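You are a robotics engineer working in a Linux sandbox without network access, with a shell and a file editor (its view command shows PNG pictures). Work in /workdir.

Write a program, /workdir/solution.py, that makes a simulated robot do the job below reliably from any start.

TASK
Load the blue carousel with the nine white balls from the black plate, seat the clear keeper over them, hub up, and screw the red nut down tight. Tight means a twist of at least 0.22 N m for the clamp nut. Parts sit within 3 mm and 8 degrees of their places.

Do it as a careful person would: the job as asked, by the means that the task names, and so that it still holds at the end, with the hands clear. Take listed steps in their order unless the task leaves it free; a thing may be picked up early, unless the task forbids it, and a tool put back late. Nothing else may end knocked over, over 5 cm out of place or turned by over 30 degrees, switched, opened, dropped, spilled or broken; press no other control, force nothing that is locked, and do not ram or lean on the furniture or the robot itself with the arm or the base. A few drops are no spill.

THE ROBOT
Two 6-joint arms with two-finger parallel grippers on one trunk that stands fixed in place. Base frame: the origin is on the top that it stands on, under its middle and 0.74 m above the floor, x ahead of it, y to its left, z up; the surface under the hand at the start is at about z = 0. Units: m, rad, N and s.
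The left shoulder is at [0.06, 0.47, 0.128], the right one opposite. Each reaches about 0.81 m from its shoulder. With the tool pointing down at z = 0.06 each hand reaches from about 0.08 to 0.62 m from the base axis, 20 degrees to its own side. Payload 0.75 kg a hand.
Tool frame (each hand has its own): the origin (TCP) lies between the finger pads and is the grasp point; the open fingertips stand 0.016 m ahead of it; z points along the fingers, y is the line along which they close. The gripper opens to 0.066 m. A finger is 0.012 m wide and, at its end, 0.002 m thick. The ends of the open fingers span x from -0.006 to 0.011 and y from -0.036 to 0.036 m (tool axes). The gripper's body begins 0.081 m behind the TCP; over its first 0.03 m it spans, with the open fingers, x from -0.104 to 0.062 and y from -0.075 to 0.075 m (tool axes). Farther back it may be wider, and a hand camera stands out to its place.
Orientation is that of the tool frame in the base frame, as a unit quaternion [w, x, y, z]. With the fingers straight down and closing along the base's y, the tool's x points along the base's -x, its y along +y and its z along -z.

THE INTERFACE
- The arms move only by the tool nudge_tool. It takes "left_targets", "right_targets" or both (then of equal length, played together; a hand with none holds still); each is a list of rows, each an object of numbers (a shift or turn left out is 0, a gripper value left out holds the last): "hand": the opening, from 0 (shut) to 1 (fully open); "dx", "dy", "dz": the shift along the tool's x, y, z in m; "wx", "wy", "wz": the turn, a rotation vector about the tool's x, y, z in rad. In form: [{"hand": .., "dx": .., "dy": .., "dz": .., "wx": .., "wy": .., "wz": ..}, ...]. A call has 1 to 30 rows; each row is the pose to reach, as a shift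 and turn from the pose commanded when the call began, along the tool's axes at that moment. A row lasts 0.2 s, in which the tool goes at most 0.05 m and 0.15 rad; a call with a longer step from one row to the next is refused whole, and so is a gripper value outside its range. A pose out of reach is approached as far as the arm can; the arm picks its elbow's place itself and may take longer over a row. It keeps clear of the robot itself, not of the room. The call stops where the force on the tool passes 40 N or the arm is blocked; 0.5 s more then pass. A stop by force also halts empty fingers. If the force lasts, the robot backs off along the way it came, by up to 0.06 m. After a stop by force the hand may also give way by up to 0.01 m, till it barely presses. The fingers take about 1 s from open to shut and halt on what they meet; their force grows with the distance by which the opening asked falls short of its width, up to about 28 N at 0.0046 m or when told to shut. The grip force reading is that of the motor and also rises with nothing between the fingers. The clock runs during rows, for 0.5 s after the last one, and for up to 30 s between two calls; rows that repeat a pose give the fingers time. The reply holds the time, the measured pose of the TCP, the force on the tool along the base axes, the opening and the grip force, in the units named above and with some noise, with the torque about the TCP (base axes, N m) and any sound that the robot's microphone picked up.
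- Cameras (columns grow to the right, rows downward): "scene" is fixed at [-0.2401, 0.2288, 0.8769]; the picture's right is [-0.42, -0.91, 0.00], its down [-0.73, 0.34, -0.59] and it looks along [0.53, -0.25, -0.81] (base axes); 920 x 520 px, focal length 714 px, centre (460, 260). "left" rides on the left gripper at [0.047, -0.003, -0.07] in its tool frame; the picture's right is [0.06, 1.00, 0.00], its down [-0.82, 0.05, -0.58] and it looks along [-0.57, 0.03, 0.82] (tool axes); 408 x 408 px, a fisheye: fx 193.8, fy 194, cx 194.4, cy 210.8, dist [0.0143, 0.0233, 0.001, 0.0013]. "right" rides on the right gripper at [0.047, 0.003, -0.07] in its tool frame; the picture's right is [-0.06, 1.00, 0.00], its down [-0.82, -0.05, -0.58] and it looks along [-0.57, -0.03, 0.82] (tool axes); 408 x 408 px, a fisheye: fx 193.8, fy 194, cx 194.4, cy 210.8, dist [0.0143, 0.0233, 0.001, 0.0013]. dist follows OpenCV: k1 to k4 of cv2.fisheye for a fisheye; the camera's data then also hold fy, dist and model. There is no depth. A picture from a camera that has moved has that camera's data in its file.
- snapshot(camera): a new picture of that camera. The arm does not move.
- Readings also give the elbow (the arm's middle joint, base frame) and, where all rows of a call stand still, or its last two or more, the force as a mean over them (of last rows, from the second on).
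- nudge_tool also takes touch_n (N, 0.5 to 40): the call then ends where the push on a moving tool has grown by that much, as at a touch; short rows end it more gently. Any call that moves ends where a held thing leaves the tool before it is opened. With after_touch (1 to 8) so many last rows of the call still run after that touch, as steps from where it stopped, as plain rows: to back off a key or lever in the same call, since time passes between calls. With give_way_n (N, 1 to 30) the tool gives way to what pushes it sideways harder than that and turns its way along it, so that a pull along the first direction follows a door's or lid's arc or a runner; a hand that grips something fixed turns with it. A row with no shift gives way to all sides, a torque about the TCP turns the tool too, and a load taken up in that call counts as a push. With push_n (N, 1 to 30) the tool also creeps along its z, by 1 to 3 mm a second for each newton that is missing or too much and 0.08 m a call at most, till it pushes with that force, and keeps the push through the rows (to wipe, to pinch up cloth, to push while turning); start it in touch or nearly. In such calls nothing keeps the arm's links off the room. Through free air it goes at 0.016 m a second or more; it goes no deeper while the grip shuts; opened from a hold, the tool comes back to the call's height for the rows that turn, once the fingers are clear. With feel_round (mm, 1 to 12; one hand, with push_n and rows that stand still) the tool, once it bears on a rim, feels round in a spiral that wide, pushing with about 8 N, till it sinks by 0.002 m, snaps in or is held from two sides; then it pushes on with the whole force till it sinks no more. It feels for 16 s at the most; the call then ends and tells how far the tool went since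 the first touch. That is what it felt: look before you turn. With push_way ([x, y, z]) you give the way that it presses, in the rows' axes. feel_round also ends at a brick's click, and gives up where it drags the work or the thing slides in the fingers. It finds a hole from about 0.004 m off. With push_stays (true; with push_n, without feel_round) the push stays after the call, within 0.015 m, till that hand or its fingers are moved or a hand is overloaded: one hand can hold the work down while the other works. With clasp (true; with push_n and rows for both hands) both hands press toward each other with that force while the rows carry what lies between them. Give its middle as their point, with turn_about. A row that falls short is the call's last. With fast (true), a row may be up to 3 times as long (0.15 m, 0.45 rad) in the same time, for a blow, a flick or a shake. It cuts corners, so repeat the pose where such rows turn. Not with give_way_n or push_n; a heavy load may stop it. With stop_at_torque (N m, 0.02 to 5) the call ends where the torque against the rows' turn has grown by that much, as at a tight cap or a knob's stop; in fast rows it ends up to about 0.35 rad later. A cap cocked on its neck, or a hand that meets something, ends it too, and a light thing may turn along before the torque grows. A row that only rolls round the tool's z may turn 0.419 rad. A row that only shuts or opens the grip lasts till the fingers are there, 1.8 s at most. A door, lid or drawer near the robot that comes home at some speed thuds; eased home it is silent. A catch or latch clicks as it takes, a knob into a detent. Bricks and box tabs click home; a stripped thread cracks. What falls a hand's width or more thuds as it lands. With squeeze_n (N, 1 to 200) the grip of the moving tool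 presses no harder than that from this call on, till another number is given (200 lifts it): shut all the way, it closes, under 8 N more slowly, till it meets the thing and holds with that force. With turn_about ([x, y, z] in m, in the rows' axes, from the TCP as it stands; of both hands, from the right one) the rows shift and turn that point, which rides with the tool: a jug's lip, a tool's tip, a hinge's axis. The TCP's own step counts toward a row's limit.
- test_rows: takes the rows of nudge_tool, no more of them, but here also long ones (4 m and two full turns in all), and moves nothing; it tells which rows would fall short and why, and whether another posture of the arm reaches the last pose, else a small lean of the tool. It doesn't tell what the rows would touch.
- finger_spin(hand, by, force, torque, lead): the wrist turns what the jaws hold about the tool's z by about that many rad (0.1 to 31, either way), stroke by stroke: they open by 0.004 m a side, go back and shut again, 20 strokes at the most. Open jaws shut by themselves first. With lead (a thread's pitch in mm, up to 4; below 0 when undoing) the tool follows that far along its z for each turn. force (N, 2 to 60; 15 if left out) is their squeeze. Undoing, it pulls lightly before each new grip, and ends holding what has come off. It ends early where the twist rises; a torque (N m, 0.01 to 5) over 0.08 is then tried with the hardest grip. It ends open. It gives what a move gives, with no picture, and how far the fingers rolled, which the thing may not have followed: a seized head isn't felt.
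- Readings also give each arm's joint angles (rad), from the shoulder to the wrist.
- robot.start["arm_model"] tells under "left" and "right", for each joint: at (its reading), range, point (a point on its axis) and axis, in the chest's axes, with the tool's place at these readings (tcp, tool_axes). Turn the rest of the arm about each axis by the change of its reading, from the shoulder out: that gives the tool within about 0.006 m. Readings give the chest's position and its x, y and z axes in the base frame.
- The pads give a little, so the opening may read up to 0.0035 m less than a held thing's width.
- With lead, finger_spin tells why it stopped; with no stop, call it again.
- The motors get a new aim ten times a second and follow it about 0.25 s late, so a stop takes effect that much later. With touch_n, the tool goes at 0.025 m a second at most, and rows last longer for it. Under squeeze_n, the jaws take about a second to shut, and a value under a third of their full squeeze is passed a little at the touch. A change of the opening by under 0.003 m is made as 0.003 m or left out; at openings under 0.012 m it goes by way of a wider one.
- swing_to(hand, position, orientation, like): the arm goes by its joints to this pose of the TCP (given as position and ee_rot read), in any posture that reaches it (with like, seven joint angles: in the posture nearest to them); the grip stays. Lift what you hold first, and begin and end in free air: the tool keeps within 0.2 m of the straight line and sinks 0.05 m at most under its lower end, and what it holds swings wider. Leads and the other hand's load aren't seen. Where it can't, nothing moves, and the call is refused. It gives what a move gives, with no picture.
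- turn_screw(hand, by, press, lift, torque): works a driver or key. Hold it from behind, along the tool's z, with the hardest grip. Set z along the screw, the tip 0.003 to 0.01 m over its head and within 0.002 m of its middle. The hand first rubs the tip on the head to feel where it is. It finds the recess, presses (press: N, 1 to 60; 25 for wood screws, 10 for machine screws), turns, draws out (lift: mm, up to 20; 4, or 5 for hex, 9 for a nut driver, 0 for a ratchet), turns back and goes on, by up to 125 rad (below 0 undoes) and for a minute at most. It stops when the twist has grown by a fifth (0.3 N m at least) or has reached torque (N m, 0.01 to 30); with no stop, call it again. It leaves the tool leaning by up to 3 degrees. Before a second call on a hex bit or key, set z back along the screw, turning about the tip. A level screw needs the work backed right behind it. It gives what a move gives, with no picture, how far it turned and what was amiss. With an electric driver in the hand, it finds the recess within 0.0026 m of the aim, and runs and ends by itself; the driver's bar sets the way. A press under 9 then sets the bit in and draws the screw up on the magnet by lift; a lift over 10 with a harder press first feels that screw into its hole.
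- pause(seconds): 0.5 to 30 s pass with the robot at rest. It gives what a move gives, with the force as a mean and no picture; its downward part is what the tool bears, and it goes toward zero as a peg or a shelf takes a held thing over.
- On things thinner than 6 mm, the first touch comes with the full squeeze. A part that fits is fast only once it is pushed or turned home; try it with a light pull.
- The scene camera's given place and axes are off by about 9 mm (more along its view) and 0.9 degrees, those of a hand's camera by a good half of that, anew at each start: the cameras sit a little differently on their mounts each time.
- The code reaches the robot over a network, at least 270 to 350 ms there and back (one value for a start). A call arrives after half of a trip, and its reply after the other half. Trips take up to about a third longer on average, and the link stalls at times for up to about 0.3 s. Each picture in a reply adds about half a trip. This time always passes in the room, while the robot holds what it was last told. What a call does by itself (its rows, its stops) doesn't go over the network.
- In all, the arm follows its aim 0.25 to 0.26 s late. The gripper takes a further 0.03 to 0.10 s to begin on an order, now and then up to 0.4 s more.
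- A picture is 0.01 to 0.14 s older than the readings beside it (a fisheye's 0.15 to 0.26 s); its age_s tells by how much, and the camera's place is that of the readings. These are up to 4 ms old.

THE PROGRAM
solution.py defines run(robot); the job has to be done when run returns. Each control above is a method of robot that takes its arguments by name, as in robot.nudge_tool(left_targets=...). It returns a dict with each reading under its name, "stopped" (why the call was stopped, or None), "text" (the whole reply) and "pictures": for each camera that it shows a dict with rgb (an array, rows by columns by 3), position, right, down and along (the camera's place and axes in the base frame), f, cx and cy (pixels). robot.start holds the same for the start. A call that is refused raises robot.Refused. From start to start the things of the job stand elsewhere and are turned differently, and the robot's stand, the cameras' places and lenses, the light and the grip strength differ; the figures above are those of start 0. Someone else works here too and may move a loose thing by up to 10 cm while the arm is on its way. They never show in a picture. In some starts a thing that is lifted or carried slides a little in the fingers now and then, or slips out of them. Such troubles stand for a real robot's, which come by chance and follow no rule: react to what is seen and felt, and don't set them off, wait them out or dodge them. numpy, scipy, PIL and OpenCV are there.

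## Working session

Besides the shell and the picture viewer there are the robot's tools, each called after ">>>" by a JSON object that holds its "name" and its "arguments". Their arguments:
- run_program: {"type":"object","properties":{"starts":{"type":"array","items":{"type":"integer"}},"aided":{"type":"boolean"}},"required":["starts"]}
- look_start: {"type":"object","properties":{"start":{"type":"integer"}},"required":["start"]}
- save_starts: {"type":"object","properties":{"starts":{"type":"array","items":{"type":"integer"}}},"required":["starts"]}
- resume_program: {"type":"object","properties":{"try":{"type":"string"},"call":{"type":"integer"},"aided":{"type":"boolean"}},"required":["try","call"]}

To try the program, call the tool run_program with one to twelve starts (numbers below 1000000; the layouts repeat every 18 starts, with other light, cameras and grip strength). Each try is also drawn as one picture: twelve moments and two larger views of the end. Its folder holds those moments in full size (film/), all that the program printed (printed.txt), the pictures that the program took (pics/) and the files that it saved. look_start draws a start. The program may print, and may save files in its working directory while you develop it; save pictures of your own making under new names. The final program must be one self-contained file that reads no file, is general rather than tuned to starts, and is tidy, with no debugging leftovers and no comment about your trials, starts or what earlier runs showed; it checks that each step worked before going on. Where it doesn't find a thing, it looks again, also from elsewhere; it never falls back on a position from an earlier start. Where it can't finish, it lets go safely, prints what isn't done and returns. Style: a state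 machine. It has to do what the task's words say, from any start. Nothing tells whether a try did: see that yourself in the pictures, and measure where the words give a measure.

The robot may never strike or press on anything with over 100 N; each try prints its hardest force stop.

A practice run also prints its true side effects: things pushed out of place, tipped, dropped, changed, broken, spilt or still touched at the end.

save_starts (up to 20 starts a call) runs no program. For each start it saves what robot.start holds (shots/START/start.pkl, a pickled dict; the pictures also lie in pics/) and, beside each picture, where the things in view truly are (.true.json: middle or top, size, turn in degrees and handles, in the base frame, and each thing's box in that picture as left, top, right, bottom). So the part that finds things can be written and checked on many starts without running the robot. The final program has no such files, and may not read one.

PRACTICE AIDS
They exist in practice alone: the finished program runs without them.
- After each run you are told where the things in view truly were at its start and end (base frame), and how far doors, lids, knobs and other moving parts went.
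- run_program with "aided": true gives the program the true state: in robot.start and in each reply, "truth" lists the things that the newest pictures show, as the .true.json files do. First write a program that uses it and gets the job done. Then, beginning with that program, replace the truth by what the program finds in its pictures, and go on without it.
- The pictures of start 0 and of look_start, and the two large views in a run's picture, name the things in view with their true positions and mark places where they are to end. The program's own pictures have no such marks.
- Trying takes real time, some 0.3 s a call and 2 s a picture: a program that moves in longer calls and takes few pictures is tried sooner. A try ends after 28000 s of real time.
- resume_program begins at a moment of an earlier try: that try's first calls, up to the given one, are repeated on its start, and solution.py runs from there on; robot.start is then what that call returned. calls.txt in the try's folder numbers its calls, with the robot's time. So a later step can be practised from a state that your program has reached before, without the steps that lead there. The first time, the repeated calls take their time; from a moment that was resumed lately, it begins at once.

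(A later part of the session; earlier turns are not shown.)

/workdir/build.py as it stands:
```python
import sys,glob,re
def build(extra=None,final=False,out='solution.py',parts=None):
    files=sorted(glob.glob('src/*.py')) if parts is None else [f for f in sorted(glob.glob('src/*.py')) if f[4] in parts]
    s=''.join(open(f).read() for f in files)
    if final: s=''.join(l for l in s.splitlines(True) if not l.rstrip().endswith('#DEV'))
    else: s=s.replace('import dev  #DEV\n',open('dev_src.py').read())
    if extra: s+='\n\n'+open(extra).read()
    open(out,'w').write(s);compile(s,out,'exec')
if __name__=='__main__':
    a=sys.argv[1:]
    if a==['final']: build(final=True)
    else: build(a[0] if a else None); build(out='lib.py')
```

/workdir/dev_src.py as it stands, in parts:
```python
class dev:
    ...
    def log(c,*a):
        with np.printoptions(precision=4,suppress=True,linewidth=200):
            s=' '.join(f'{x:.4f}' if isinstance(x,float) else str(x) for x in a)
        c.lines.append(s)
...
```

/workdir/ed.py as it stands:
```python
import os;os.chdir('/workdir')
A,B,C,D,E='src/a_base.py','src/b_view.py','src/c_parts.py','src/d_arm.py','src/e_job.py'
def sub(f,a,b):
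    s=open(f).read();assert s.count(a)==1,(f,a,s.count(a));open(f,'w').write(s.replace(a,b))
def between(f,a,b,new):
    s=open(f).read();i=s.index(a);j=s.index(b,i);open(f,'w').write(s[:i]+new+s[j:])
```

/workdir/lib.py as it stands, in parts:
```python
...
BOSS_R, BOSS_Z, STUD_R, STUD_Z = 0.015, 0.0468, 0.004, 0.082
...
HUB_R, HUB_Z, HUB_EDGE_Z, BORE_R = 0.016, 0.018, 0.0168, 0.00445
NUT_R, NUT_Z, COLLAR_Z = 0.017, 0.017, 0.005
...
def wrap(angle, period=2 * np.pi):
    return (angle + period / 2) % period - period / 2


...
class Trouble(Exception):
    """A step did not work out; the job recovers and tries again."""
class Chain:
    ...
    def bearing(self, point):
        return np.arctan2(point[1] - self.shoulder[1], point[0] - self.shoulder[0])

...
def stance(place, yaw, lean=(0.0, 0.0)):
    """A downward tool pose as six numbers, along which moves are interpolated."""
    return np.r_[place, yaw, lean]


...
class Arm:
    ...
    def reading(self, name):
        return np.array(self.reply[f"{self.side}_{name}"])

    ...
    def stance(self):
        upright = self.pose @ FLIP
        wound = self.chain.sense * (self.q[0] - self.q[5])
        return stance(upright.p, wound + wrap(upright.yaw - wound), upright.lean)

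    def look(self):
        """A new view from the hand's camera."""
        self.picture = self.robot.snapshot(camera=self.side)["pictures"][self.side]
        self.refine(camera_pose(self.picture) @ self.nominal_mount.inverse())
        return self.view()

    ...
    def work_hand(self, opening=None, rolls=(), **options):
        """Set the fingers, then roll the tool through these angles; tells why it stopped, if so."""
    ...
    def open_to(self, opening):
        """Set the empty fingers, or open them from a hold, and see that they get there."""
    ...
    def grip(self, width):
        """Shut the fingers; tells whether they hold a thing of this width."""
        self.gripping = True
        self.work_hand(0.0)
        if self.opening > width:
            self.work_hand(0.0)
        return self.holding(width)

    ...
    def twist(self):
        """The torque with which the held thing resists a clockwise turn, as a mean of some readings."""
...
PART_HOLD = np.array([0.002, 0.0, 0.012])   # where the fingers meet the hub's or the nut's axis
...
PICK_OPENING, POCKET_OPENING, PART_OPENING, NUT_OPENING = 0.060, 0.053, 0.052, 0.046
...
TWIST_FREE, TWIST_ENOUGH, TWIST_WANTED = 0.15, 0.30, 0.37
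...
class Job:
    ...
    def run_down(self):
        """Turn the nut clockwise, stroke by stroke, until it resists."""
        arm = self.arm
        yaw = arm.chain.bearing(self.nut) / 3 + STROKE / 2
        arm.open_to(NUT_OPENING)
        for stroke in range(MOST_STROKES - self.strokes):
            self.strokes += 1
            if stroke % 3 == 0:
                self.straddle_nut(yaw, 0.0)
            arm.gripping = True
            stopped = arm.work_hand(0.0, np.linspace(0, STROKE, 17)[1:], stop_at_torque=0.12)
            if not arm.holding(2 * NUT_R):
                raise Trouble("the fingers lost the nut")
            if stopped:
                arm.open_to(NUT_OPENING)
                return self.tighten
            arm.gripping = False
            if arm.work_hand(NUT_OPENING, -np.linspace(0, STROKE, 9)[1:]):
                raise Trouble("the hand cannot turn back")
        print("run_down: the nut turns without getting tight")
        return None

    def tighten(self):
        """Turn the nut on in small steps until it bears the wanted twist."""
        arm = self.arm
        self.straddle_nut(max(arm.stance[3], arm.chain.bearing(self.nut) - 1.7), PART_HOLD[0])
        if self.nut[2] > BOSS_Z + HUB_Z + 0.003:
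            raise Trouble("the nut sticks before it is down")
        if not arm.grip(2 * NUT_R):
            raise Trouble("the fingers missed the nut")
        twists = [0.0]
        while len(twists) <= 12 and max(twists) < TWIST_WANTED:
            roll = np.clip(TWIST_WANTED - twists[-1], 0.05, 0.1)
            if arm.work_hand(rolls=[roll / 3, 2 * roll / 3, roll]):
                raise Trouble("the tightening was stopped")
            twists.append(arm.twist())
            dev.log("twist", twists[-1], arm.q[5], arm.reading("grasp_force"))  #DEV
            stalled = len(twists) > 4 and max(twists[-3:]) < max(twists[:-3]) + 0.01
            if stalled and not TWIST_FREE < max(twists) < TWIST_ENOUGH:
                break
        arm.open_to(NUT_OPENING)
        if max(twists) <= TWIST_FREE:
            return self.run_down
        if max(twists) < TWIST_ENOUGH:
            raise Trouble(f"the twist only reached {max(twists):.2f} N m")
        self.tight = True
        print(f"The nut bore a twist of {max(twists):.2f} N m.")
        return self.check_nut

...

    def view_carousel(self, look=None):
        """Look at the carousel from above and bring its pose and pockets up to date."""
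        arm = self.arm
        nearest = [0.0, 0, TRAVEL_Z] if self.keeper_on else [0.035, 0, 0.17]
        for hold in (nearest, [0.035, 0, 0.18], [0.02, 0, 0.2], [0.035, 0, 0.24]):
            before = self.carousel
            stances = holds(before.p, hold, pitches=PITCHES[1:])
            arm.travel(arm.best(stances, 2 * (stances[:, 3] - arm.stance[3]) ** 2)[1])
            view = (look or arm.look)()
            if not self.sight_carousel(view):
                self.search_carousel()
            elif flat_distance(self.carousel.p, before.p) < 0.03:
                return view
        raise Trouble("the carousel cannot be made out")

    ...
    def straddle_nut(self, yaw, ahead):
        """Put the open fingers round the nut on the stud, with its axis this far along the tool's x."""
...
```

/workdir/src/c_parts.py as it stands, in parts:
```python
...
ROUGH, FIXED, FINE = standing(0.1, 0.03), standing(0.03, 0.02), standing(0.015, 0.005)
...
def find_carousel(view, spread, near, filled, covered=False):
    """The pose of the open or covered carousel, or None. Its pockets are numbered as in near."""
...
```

```bash
cd /workdir && cat > tw.py <<'E'
import glob,re,sys
for d in sorted(sum((glob.glob(f'runs/{p}_*') for p in sys.argv[1:]),[])):
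    try: L=open(d+'/log.txt').read().splitlines()
    except: continue
    idx=[i for i,l in enumerate(L) if l.startswith('STATE tighten')]
    if not idx: continue
    T=L[idx[0]:]
    tw=[l.split() for l in T if l.startswith('twist')]
    car=[re.findall(r'\(\[.*?\], (\S+),',l[l.index('scan carousel'):])[0] for l in T if 'TRUTH' in l and 'scan carousel' in l]
    nut=[re.findall(r'\(\[.*?\], (\S+),',l[l.index('clamp nut'):])[0] for l in T if 'TRUTH' in l and 'clamp nut' in l]
    print(d[5:],L[idx[0]].split()[2][0],'g',tw[0][3][:4],' '.join('%.2f'%float(t[1]) for t in tw),'| car',car,'nut',nut)
E
python3 tw.py 010 013 017; cat dev_src.py | head -70
```

```text
010_start101 l g 22.3 0.28 0.36 0.38 | car [] nut []
010_start102 r g 28.9 0.16 0.23 0.27 0.35 0.40 | car [] nut []
010_start103 r g 32.6 0.15 0.23 0.32 0.35 0.37 | car [] nut []
010_start104 r g 24.3 0.18 0.19 0.08 0.26 0.32 0.39 | car [] nut []
010_start105 r g 32.6 0.12 0.21 0.28 0.35 0.39 | car ['-98.0'] nut []
010_start106 l g 33.1 0.21 0.33 0.41 | car [] nut []
010_start107 r g 33.6 0.25 0.31 0.35 0.33 0.33 0.32 | car [] nut []
010_start108 r g 33.1 0.28 0.35 0.39 | car [] nut []
010_start109 r g 21.2 0.16 0.09 0.18 0.22 0.26 0.34 0.32 0.29 0.28 | car [] nut []
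010_start110 r g 25.5 0.09 0.17 0.22 0.30 0.43 | car [] nut []
010_start111 r g 32.8 0.23 0.28 0.38 | car [] nut []
010_start45 r g 33.0 0.28 0.35 0.34 0.32 0.26 | car [] nut []
013_start110 r g 24.8 0.26 0.30 0.39 | car [] nut []
013_start112 r g 33.2 0.22 0.34 0.39 | car [] nut []
013_start113 r g 29.8 0.17 0.27 0.22 0.10 0.27 0.28 0.47 | car [] nut []
013_start114 l g 32.9 0.26 0.31 0.41 | car [] nut []
013_start115 r g 32.1 0.18 0.25 0.29 0.27 0.20 0.17 0.41 | car [] nut []
013_start116 r g 33.0 0.28 0.39 | car [] nut []
013_start117 r g 32.9 0.25 0.23 0.22 0.28 0.35 0.43 | car [] nut []
013_start118 r g 28.8 0.08 0.13 0.23 0.27 0.35 0.37 | car [] nut []
013_start119 l g 23.8 0.14 0.19 0.27 0.36 0.42 | car [] nut []
013_start120 r g 32.9 0.21 0.30 0.35 0.40 | car [] nut []
013_start121 r g 32.5 0.20 0.21 0.15 0.19 0.29 0.42 | car [] nut []
013_start122 r g 31.5 0.02 -0.03 0.10 0.05 0.08 0.06 0.03 -0.03 -0.04 -0.01 -0.05 -0.05 -0.02 -0.02 -0.01 -0.01 0.02 -0.01 0.05 -0.00 0.07 0.06 0.04 0.02 0.05 -0.04 0.07 0.09 0.08 0.07 0.08 0.01 -0.04 -0.00 -0.02 -0.02 0.06 -0.01 0.05 0.01 -0.04 0.00 0.01 0.00 -0.02 0.02 -0.02 -0.02 0.09 0.01 0.00 0.08 -0.02 0.03 -0.03 -0.01 0.03 -0.05 -0.03 -0.01 0.01 0.01 0.04 0.05 0.04 -0.01 0.10 0.07 -0.03 -0.03 -0.03 -0.02 0.00 0.03 -0.00 0.03 0.08 0.06 -0.02 -0.01 -0.01 -0.00 -0.01 0.02 0.09 0.07 0.03 0.08 -0.02 0.01 0.06 0.10 0.09 0.07 0.07 0.06 0.05 0.06 0.07 | car ['-87.0', '-87.0', '-87.0', '-87.0', '-87.0', '-87.0', '-87.0', '-87.0', '-87.0', '-87.0'] nut ['-16.0', '-28.0', '90.0', '162.0', '154.0', '154.0', '-146.0', '-89.0', '167.0', '-141.0', '-143.0', '108.0', '160.0', '-115.0', '-116.0', '96.0']
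017_start114 r g 33.0 0.20 0.23 0.33 0.38 | car [] nut []
017_start122 r g 31.7 0.14 0.22 0.26 0.22 0.15 0.35 0.40 | car [] nut []
017_start123 r g 32.8 0.16 0.25 0.35 0.36 0.45 | car [] nut []
017_start124 l g 21.7 0.20 0.31 0.30 0.32 0.31 0.29 0.26 | car [] nut []
017_start125 r g 32.4 0.18 0.23 0.22 0.37 | car [] nut []
017_start126 r g 33.3 0.26 0.29 0.38 | car [] nut []
017_start127 r g 33.0 0.09 0.24 0.25 0.29 0.26 0.10 0.30 0.42 | car [] nut []
017_start128 r g 33.3 0.19 0.28 0.32 0.36 0.46 | car [] nut []
017_start129 r g 26.6 0.10 0.24 0.32 0.33 0.34 0.40 | car [] nut []
017_start130 r g 31.8 0.13 0.29 0.38 | car [] nut []
017_start131 r g 30.0 0.18 0.29 0.35 0.41 | car [] nut []
017_start132 r g 27.7 0.13 0.19 0.27 0.32 0.36 0.38 | car [] nut []
class dev:
    import pickle as _pk, os as _os
    lines=[];data=[];shown=[];last=None;views=0;keep=True
    @classmethod
    def log(c,*a):
        with np.printoptions(precision=4,suppress=True,linewidth=200):
            s=' '.join(f'{x:.4f}' if isinstance(x,float) else str(x) for x in a)
        c.lines.append(s)
    @classmethod
    def note(c,**k): c.data.append(k)
    @classmethod
    def show(c,view,pose,outline,text):
        rows=outline(pose.inverse()@view.pose.p);px=view.pixels(pose@rows[:,:3])
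        if not hasattr(view,'marks'): view.marks=[]
        if not text.startswith('ball'): c.log('      fit',text)
        view.marks.append((px[view.sees(px)].astype(np.float32),text))
    @classmethod
    def view(c,view,picture,name,**k):
        if not hasattr(view,'marks'): view.marks=[]
        view.number=c.views;c.views+=1
        pic=dict(picture);pic['rgb']=cv2.imencode('.png',pic['rgb'])[1]
        c.data.append(dict(kind='view',n=view.number,name=name,pic=pic,pose=(view.pose.p,view.pose.R),marks=view.marks,usable=cv2.imencode('.png',view.usable.astype(np.uint8))[1],**k))
        c.log('   view',view.number,name)
    ncall=0
    @classmethod
    def call(c,arm,control,arguments):
        r=arm.reply
        a={k:(len(v) if k.endswith('targets') else v) for k,v in arguments.items() if k not in ('position','orientation','like','hand')}
        c.log(f"  #{c.ncall} t={r['time_s']} {arm.side[0]} {control}",a,'at',arm.stance,'w',arm.opening,'g',arm.reading('grasp_force'),'q3',round(arm.q[2],2),'F',arm.reading('contact_force'),'Tz',arm.reading('wrist_torque')[2],'STOP '+str(r['stopped']) if r['stopped'] else '',{k:v for k,v in r.items() if not k.startswith(('left','right','chest','time_s','text','stopped','pictures','truth'))} or '')
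        if control!='swing_to' and (control!='nudge_tool' or len(a)>1 or r['stopped']): c.log('     text:',' | '.join(l for l in r['text'].splitlines() if not l.startswith(('left_','right_','chest','time_s'))))
        if 'truth' in r:
            for t in r['truth']:
                if t['name']!='sample ball':
                    v=(t['centre'],t['yaw'],t['tilt']);o=c.truth.get(t['name'])
                    if o is None or np.abs(np.subtract(o[0],v[0])).max()>0.0015 or abs(o[2]-v[2])>1: c.log('     TRUTH',t['name'],v);c.truth[t['name']]=v
    truth={}
    @classmethod
    def guard(c,f,robot):
        for name in ('nudge_tool','snapshot','swing_to','pause','test_rows'):
            def wrapped(_f=getattr(robot,name),**k):
                c.ncall+=1;return _f(**k)
            try: setattr(robot,name,wrapped)
            except Exception as e: c.log('nowrap',e)
        try: f()
        except Exception:
            import traceback;c.log(traceback.format_exc());print(traceback.format_exc()[-700:])
        finally: c.save()
    @classmethod
    def save(c):
        open('log.txt','w').write('\n'.join(c.lines)+'\n');c._pk.dump(c.data,open('log.pkl','wb'))
```

```bash
cd /workdir && cp -r src src_019 && cat > /tmp/e3.py <<'EOF'
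import sys; sys.path.insert(0,'/workdir')
from ed import *
between(E,"    def tighten(self):","        arm.open_to(NUT_OPENING)\n        if max(twists) <= TWIST_FREE:",'''    def tighten(self):
        """Turn the nut on in small steps until it bears the wanted twist or takes the carousel along.

        Pads that slip on the nut catch hold again further on, so a stall alone is no reason to stop.
        """
        arm = self.arm
        self.straddle_nut(max(arm.stance[3], arm.chain.bearing(self.nut) - 1.7), PART_HOLD[0])
        if self.nut[2] > BOSS_Z + HUB_Z + 0.003:
            raise Trouble("the nut sticks before it is down")
        if not arm.grip(2 * NUT_R):
            raise Trouble("the fingers missed the nut")
        twists, stalled = [0.0], False
        dev.yaws(self.robot, arm)  #DEV
        while len(twists) <= 12 and max(twists) < TWIST_WANTED:
            roll = 0.1 if stalled else np.clip(TWIST_WANTED - twists[-1], 0.05, 0.1)
            if arm.work_hand(rolls=[roll / 3, 2 * roll / 3, roll]):
                raise Trouble("the tightening was stopped")
            twists.append(arm.twist())
            dev.log("twist", twists[-1], arm.q[5], arm.reading("grasp_force"))  #DEV
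            dev.yaws(self.robot, arm)  #DEV
            stalled = len(twists) > 4 and max(twists[-3:]) < max(twists[:-3]) + 0.01
            if stalled and (max(twists) <= TWIST_FREE or self.carousel_has_turned()):
                break
''')
sub(E,'''    def view_carousel(self, look=None):
''','''    def carousel_has_turned(self):
        """Whether the hand's camera shows the covered carousel turned from its known pose."""
        pose = find_carousel(self.arm.look(), FINE, self.carousel, self.filled, covered=True)
        dev.log("turned", pose and np.degrees(wrap(pose.yaw - self.carousel.yaw)))  #DEV
        return pose is not None and abs(wrap(pose.yaw - self.carousel.yaw)) > 0.15

    def view_carousel(self, look=None):
''')
sub('dev_src.py',"    truth={}\n",'''    truth={}
    @classmethod
    def yaws(c,robot,arm):
        t={x['name']:x for x in robot.snapshot(camera=arm.side).get('truth',[])}
        c.log('yaws',*[t.get(n,{}).get('yaw') for n in ('clamp nut','scan carousel')])
''')
EOF
python3 /tmp/e3.py && python3 build.py && cat > tw.py <<'E'
import glob,re,sys
for d in sorted(sum((glob.glob(f'runs/{p}_*') for p in sys.argv[1:]),[])):
    try: L=open(d+'/log.txt').read().splitlines()
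    except: continue
    out=[]
    for l in L:
        w=l.split()
        if l.startswith('STATE tighten'): out.append('\n   T'+w[2][0])
        if l.startswith('twist'): out.append('%.2f'%float(w[1]));g=w[3]
        if l.startswith('yaws'): out.append('[%s/%s]'%tuple(x.split('.')[0] for x in w[1:3]))
        if l.startswith('turned'): out.append('turned='+w[1][:5])
    print(d[5:],'g',g,' '.join(out))
E
```

```text
(no output)
```

>>> {"name": "run_program", "arguments": {"starts": [70220,124,109,107,45,216,4218], "aided": true}}

```text
start 70220: the program ran to its end; ended at 668 s after 241 calls; force stops 0; side effects: none; picture: runs/022_start70220/film.png
truly, at the start (base frame, m): scan carousel middle [0.283, -0.056, 0.041], turned -87.0 degrees; sample ball middle [0.054, 0.243, 0.031], turned -94.0 degrees; sample ball middle [0.05, 0.173, 0.031], turned -94.0 degrees; sample ball middle [0.046, 0.104, 0.031], turned -94.0 degrees; sample ball middle [0.124, 0.239, 0.031], turned -94.0 degrees; sample ball middle [0.12, 0.169, 0.031], turned -94.0 degrees; sample ball middle [0.116, 0.099, 0.031], turned -94.0 degrees; sample ball middle [0.194, 0.235, 0.031], turned -94.0 degrees; sample ball middle [0.19, 0.165, 0.031], turned -94.0 degrees; sample ball middle [0.186, 0.095, 0.031], turned -94.0 degrees; ball keeper middle [0.249, -0.351, 0.009], turned -88.0 degrees; clamp nut middle [0.334, -0.208, 0.009], turned -164.0 degrees; pocket plate middle [0.12, 0.169, 0.008], turned -94.0 degrees
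truly, at the end (base frame, m): scan carousel middle [0.283, -0.059, 0.041], turned -88.0 degrees; sample ball middle [0.344, -0.022, 0.031], turned -89.0 degrees; sample ball middle [0.256, 0.007, 0.031], turned 20.0 degrees; sample ball middle [0.219, -0.025, 0.031], turned 111.0 degrees; sample ball middle [0.285, -0.132, 0.031], turned -85.0 degrees; sample ball middle [0.331, -0.113, 0.031], turned -112.0 degrees; sample ball middle [0.305, 0.009, 0.031], turned -78.0 degrees; sample ball middle [0.354, -0.07, 0.031], turned -77.0 degrees; sample ball middle [0.212, -0.074, 0.031], turned -102.0 degrees; sample ball middle [0.238, -0.116, 0.031], turned -81.0 degrees; ball keeper middle [0.282, -0.06, 0.056], turned -49.0 degrees; clamp nut middle [0.283, -0.06, 0.073], turned 125.0 degrees; pocket plate middle [0.12, 0.169, 0.008], turned -94.0 degrees
The nut bore a twist of 0.40 N m.
Done.

start 124: the program ran to its end; ended at 608 s after 221 calls; force stops 0; side effects: none; picture: runs/022_start124/film.png
truly, at the start (base frame, m): scan carousel middle [0.245, 0.063, 0.041], turned -88.0 degrees; sample ball middle [0.224, 0.37, 0.031], turned -80.0 degrees; sample ball middle [0.236, 0.301, 0.031], turned -80.0 degrees; sample ball middle [0.249, 0.232, 0.031], turned -80.0 degrees; sample ball middle [0.293, 0.383, 0.031], turned -80.0 degrees; sample ball middle [0.305, 0.314, 0.031], turned -80.0 degrees; sample ball middle [0.318, 0.245, 0.031], turned -80.0 degrees; sample ball middle [0.361, 0.395, 0.031], turned -80.0 degrees; sample ball middle [0.374, 0.326, 0.031], turned -80.0 degrees; sample ball middle [0.387, 0.258, 0.031], turned -80.0 degrees; ball keeper middle [0.15, -0.243, 0.009], turned -50.0 degrees; clamp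 nut middle [0.27, -0.074, 0.009], turned 165.0 degrees; pocket plate middle [0.305, 0.314, 0.008], turned -80.0 degrees; battery pack middle [0.258, -0.794, 0.014], turned -4.0 degrees; turntable platter middle [0.172, -0.778, 0.005], turned -90.0 degrees; laser head middle [0.33, -0.856, 0.017], turned -90.0 degrees
truly, at the end (base frame, m): scan carousel middle [0.245, 0.066, 0.041], turned -88.0 degrees; sample ball middle [0.268, 0.134, 0.031], turned -86.0 degrees; sample ball middle [0.218, 0.133, 0.031], turned -138.0 degrees; sample ball middle [0.247, -0.006, 0.031], turned 12.0 degrees; sample ball middle [0.293, 0.012, 0.031], turned -127.0 degrees; sample ball middle [0.306, 0.104, 0.031], turned -143.0 degrees; sample ball middle [0.2, 0.009, 0.031], turned -46.0 degrees; sample ball middle [0.174, 0.051, 0.031], turned -109.0 degrees; sample ball middle [0.181, 0.1, 0.031], turned -132.0 degrees; sample ball middle [0.316, 0.055, 0.031], turned -17.0 degrees; ball keeper middle [0.245, 0.066, 0.056], turned -8.0 degrees; clamp nut middle [0.245, 0.066, 0.073], turned 92.0 degrees; pocket plate middle [0.305, 0.314, 0.008], turned -80.0 degrees; battery pack middle [0.258, -0.794, 0.014], turned -4.0 degrees; turntable platter middle [0.172, -0.778, 0.005], turned -90.0 degrees; laser head middle [0.33, -0.856, 0.017], turned -90.0 degrees
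The nut bore a twist of 0.39 N m.
Done.

start 109: the program ran to its end; ended at 603 s after 253 calls; force stops 0; side effects: none; picture: runs/022_start109/film.png
truly, at the start (base frame, m): scan carousel middle [0.27, -0.01, 0.041], turned -92.0 degrees; sample ball middle [0.115, 0.294, 0.031], turned -82.0 degrees; sample ball middle [0.125, 0.225, 0.031], turned -82.0 degrees; sample ball middle [0.135, 0.156, 0.031], turned -82.0 degrees; sample ball middle [0.185, 0.304, 0.031], turned -82.0 degrees; sample ball middle [0.195, 0.235, 0.031], turned -82.0 degrees; sample ball middle [0.205, 0.166, 0.031], turned -82.0 degrees; sample ball middle [0.254, 0.314, 0.031], turned -82.0 degrees; sample ball middle [0.264, 0.245, 0.031], turned -82.0 degrees; sample ball middle [0.274, 0.176, 0.031], turned -82.0 degrees; ball keeper middle [0.237, -0.272, 0.009], turned -85.0 degrees; clamp nut middle [0.456, -0.115, 0.009], turned 165.0 degrees; pocket plate middle [0.195, 0.235, 0.008], turned -82.0 degrees
truly, at the end (base frame, m): scan carousel middle [0.27, -0.009, 0.041], turned -92.0 degrees; sample ball middle [0.209, 0.028, 0.031], turned -117.0 degrees; sample ball middle [0.297, 0.057, 0.031], turned -65.0 degrees; sample ball middle [0.267, -0.082, 0.031], turned -32.0 degrees; sample ball middle [0.314, -0.066, 0.031], turned -112.0 degrees; sample ball middle [0.333, 0.024, 0.031], turned -106.0 degrees; sample ball middle [0.198, -0.02, 0.031], turned -83.0 degrees; sample ball middle [0.248, 0.059, 0.031], turned -82.0 degrees; sample ball middle [0.34, -0.025, 0.031], turned -123.0 degrees; sample ball middle [0.222, -0.063, 0.031], turned -134.0 degrees; ball keeper middle [0.27, -0.009, 0.056], turned -52.0 degrees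; clamp nut middle [0.27, -0.01, 0.073], turned -173.0 degrees; pocket plate middle [0.195, 0.235, 0.008], turned -82.0 degrees; battery pack middle [0.308, -0.844, 0.014], turned -4.0 degrees; turntable platter middle [0.222, -0.828, 0.005], turned -90.0 degrees
The nut bore a twist of 0.37 N m.
Done.

start 107: the program ran to its end; ended at 572 s after 217 calls; force stops 0; side effects: none; picture: runs/022_start107/film.png
truly, at the start (base frame, m): scan carousel middle [0.222, -0.05, 0.041], turned -88.0 degrees; sample ball middle [0.103, 0.241, 0.031], turned -83.0 degrees; sample ball middle [0.112, 0.171, 0.031], turned -83.0 degrees; sample ball middle [0.121, 0.102, 0.031], turned -83.0 degrees; sample ball middle [0.173, 0.249, 0.031], turned -83.0 degrees; sample ball middle [0.181, 0.18, 0.031], turned -83.0 degrees; sample ball middle [0.19, 0.111, 0.031], turned -83.0 degrees; sample ball middle [0.242, 0.258, 0.031], turned -83.0 degrees; sample ball middle [0.251, 0.189, 0.031], turned -83.0 degrees; sample ball middle [0.26, 0.119, 0.031], turned -83.0 degrees; ball keeper middle [0.209, -0.299, 0.009], turned -86.0 degrees; clamp nut middle [0.366, -0.076, 0.009], turned 156.0 degrees; pocket plate middle [0.181, 0.18, 0.008], turned -83.0 degrees
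truly, at the end (base frame, m): scan carousel middle [0.222, -0.052, 0.041], turned -89.0 degrees; sample ball middle [0.293, -0.063, 0.031], turned -43.0 degrees; sample ball middle [0.224, -0.124, 0.031], turned -60.0 degrees; sample ball middle [0.269, -0.107, 0.031], turned -79.0 degrees; sample ball middle [0.177, -0.109, 0.031], turned -86.0 degrees; sample ball middle [0.159, -0.018, 0.031], turned -95.0 degrees; sample ball middle [0.151, -0.066, 0.031], turned -74.0 degrees; sample ball middle [0.245, 0.016, 0.031], turned -100.0 degrees; sample ball middle [0.284, -0.015, 0.031], turned -105.0 degrees; sample ball middle [0.196, 0.015, 0.031], turned -8.0 degrees; ball keeper middle [0.222, -0.052, 0.056], turned -49.0 degrees; clamp nut middle [0.222, -0.052, 0.073], turned 122.0 degrees; pocket plate middle [0.181, 0.18, 0.008], turned -83.0 degrees
The nut bore a twist of 0.38 N m.
Done.

start 45: the program ran to its end; ended at 576 s after 219 calls; force stops 0; side effects: none; picture: runs/022_start45/film.png
truly, at the start (base frame, m): scan carousel middle [0.185, -0.013, 0.041], turned -90.0 degrees; sample ball middle [0.097, 0.272, 0.031], turned -76.0 degrees; sample ball middle [0.114, 0.204, 0.031], turned -76.0 degrees; sample ball middle [0.131, 0.136, 0.031], turned -76.0 degrees; sample ball middle [0.165, 0.289, 0.031], turned -76.0 degrees; sample ball middle [0.182, 0.221, 0.031], turned -76.0 degrees; sample ball middle [0.199, 0.153, 0.031], turned -76.0 degrees; sample ball middle [0.233, 0.306, 0.031], turned -76.0 degrees; sample ball middle [0.25, 0.238, 0.031], turned -76.0 degrees; sample ball middle [0.267, 0.17, 0.031], turned -76.0 degrees; ball keeper middle [0.153, -0.276, 0.009], turned -83.0 degrees;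 clamp nut middle [0.374, -0.022, 0.009], turned 146.0 degrees; pocket plate middle [0.182, 0.221, 0.008], turned -76.0 degrees
truly, at the end (base frame, m): scan carousel middle [0.187, -0.016, 0.041], turned -92.0 degrees; sample ball middle [0.25, 0.017, 0.031], turned -49.0 degrees; sample ball middle [0.115, -0.026, 0.031], turned -33.0 degrees; sample ball middle [0.165, 0.052, 0.031], turned -107.0 degrees; sample ball middle [0.214, 0.05, 0.031], turned -55.0 degrees; sample ball middle [0.126, 0.022, 0.031], turned -95.0 degrees; sample ball middle [0.257, -0.032, 0.031], turned 7.0 degrees; sample ball middle [0.184, -0.089, 0.031], turned -96.0 degrees; sample ball middle [0.231, -0.074, 0.031], turned -38.0 degrees; sample ball middle [0.138, -0.07, 0.031], turned -31.0 degrees; ball keeper middle [0.187, -0.017, 0.056], turned -92.0 degrees; clamp nut middle [0.187, -0.017, 0.073], turned 133.0 degrees; pocket plate middle [0.182, 0.221, 0.008], turned -76.0 degrees
The nut bore a twist of 0.45 N m.
Done.

start 216: the program ran to its end; ended at 656 s after 277 calls; force stops 0; side effects: none; picture: runs/022_start216/film.png
truly, at the start (base frame, m): scan carousel middle [0.238, -0.023, 0.041], turned -86.0 degrees; sample ball middle [0.246, 0.286, 0.031], turned -96.0 degrees; sample ball middle [0.238, 0.217, 0.031], turned -96.0 degrees; sample ball middle [0.23, 0.147, 0.031], turned -96.0 degrees; sample ball middle [0.315, 0.279, 0.031], turned -96.0 degrees; sample ball middle [0.308, 0.209, 0.031], turned -96.0 degrees; sample ball middle [0.3, 0.14, 0.031], turned -96.0 degrees; sample ball middle [0.385, 0.271, 0.031], turned -96.0 degrees; sample ball middle [0.377, 0.202, 0.031], turned -96.0 degrees; sample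 ball middle [0.37, 0.132, 0.031], turned -96.0 degrees; ball keeper middle [0.28, -0.289, 0.009], turned -52.0 degrees; clamp nut middle [0.395, -0.126, 0.009], turned -157.0 degrees; pocket plate middle [0.308, 0.209, 0.008], turned -96.0 degrees
truly, at the end (base frame, m): scan carousel middle [0.238, -0.023, 0.041], turned -87.0 degrees; sample ball middle [0.258, 0.046, 0.031], turned -80.0 degrees; sample ball middle [0.173, 0.009, 0.031], turned -148.0 degrees; sample ball middle [0.168, -0.04, 0.031], turned -79.0 degrees; sample ball middle [0.242, -0.095, 0.031], turned -114.0 degrees; sample ball middle [0.287, -0.076, 0.031], turned -55.0 degrees; sample ball middle [0.209, 0.043, 0.031], turned -114.0 degrees; sample ball middle [0.298, 0.016, 0.031], turned -143.0 degrees; sample ball middle [0.195, -0.081, 0.031], turned -64.0 degrees; sample ball middle [0.309, -0.032, 0.031], turned -129.0 degrees; ball keeper middle [0.238, -0.022, 0.056], turned -47.0 degrees; clamp nut middle [0.238, -0.023, 0.073], turned -149.0 degrees; pocket plate middle [0.308, 0.209, 0.008], turned -96.0 degrees; battery pack middle [0.308, -0.844, 0.014], turned -4.0 degrees; turntable platter middle [0.222, -0.828, 0.005], turned -90.0 degrees
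The nut bore a twist of 0.36 N m.
Done.

start 4218: the program ran to its end; ended at 590 s after 214 calls; force stops 0; side effects: none; picture: runs/022_start4218/film.png
truly, at the start (base frame, m): scan carousel middle [0.285, -0.013, 0.041], turned -90.0 degrees; sample ball middle [0.132, 0.334, 0.031], turned -122.0 degrees; sample ball middle [0.094, 0.275, 0.031], turned -122.0 degrees; sample ball middle [0.057, 0.216, 0.031], turned -122.0 degrees; sample ball middle [0.191, 0.297, 0.031], turned -122.0 degrees; sample ball middle [0.154, 0.238, 0.031], turned -122.0 degrees; sample ball middle [0.116, 0.179, 0.031], turned -122.0 degrees; sample ball middle [0.25, 0.26, 0.031], turned -122.0 degrees; sample ball middle [0.213, 0.2, 0.031], turned -122.0 degrees; sample ball middle [0.175, 0.141, 0.031], turned -122.0 degrees; ball keeper middle [0.182, -0.238, 0.009], turned -98.0 degrees; clamp nut middle [0.443, -0.049, 0.009], turned -164.0 degrees; pocket plate middle [0.154, 0.238, 0.008], turned -122.0 degrees; battery pack middle [0.308, -0.844, 0.014], turned -4.0 degrees; turntable platter middle [0.222, -0.828, 0.005], turned -90.0 degrees
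truly, at the end (base frame, m): scan carousel middle [0.285, -0.012, 0.041], turned -90.0 degrees; sample ball middle [0.223, 0.024, 0.031], turned -165.0 degrees; sample ball middle [0.261, 0.055, 0.031], turned -81.0 degrees; sample ball middle [0.348, 0.023, 0.031], turned -117.0 degrees; sample ball middle [0.31, 0.055, 0.031], turned -129.0 degrees; sample ball middle [0.285, -0.084, 0.031], turned -3.0 degrees; sample ball middle [0.239, -0.067, 0.031], turned -54.0 degrees; sample ball middle [0.331, -0.068, 0.031], turned -151.0 degrees; sample ball middle [0.214, -0.025, 0.031], turned -123.0 degrees; sample ball middle [0.356, -0.025, 0.031], turned -134.0 degrees; ball keeper middle [0.285, -0.011, 0.056], turned -91.0 degrees; clamp nut middle [0.285, -0.012, 0.073], turned -157.0 degrees; pocket plate middle [0.153, 0.238, 0.008], turned -122.0 degrees; battery pack middle [0.308, -0.844, 0.014], turned -4.0 degrees; turntable platter middle [0.222, -0.828, 0.005], turned -90.0 degrees
The nut bore a twist of 0.40 N m.
Done.
```

```bash
cd /workdir && python3 tw.py 022
```

```text
022_start107 g 33.1 
   Tr [126/-89] 0.38 [122/-89]
022_start109 g 21.4 
   Tr [-158/-92] 0.18 [-162/-92] 0.18 [-166/-92] 0.16 [-167/-92] 0.13 [-167/-92] turned=0.101 0.11 [-167/-92] turned=0.087 0.29 [-168/-92] 0.35 [-171/-92] 0.37 [-173/-92]
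022_start124 g 22.4 
   Tl [104/-88] 0.22 [101/-88] 0.27 [97/-88] 0.35 [94/-88] 0.39 [92/-88]
022_start216 g 21.8 
   Tr [-130/-86] 0.21 [-135/-86] 0.33 [-140/-86] 0.35 [-143/-86] 0.36 [-144/-87] 0.32 [-145/-87] 0.29 [-146/-87] 0.22 [-146/-87] turned=-0.26 0.20 [-147/-87] turned=-0.28 0.05 [-147/-87] turned=-0.23 0.22 [-147/-87] turned=-0.25 0.34 [-148/-87] turned=-0.28 0.33 [-149/-87] turned=-0.28
022_start4218 g 33.5 
   Tr [-140/-90] 0.21 [-144/-90] 0.19 [-149/-90] 0.28 [-153/-90] 0.40 [-157/-90]
022_start45 g 32.9 
   Tr [146/-92] 0.30 [141/-92] 0.36 [138/-92] 0.35 [135/-92] 0.45 [133/-92]
022_start70220 g 20.9 
   Tr [137/-88] 0.25 [133/-88] 0.31 [128/-88] 0.40 [125/-88]
```

```bash
cd /workdir && python3 build.py final && cp solution.py final_023.py && md5sum solution.py && awk 'length>110' solution.py | wc -l && grep -c "dev\." solution.py; diff final_018.py solution.py
```

```text
41b0d162df276c32a9ba6ee93a2b3149  solution.py
0
0
1240c1240,1243
<         """Turn the nut on in small steps until it bears the wanted twist."""
---
>         """Turn the nut on in small steps until it bears the wanted twist or takes the carousel along.
> 
>         Pads that slip on the nut catch hold again further on, so a stall alone is no reason to stop.
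>         """
1247c1250
<         twists = [0.0]
---
>         twists, stalled = [0.0], False
1249c1252
<             roll = np.clip(TWIST_WANTED - twists[-1], 0.05, 0.1)
---
>             roll = 0.1 if stalled else np.clip(TWIST_WANTED - twists[-1], 0.05, 0.1)
1254c1257
<             if stalled and not TWIST_FREE < max(twists) < TWIST_ENOUGH:
---
>             if stalled and (max(twists) <= TWIST_FREE or self.carousel_has_turned()):
1311a1315,1319
> 
>     def carousel_has_turned(self):
>         """Whether the hand's camera shows the covered carousel turned from its known pose."""
>         pose = find_carousel(self.arm.look(), FINE, self.carousel, self.filled, covered=True)
>         return pose is not None and abs(wrap(pose.yaw - self.carousel.yaw)) > 0.15
```

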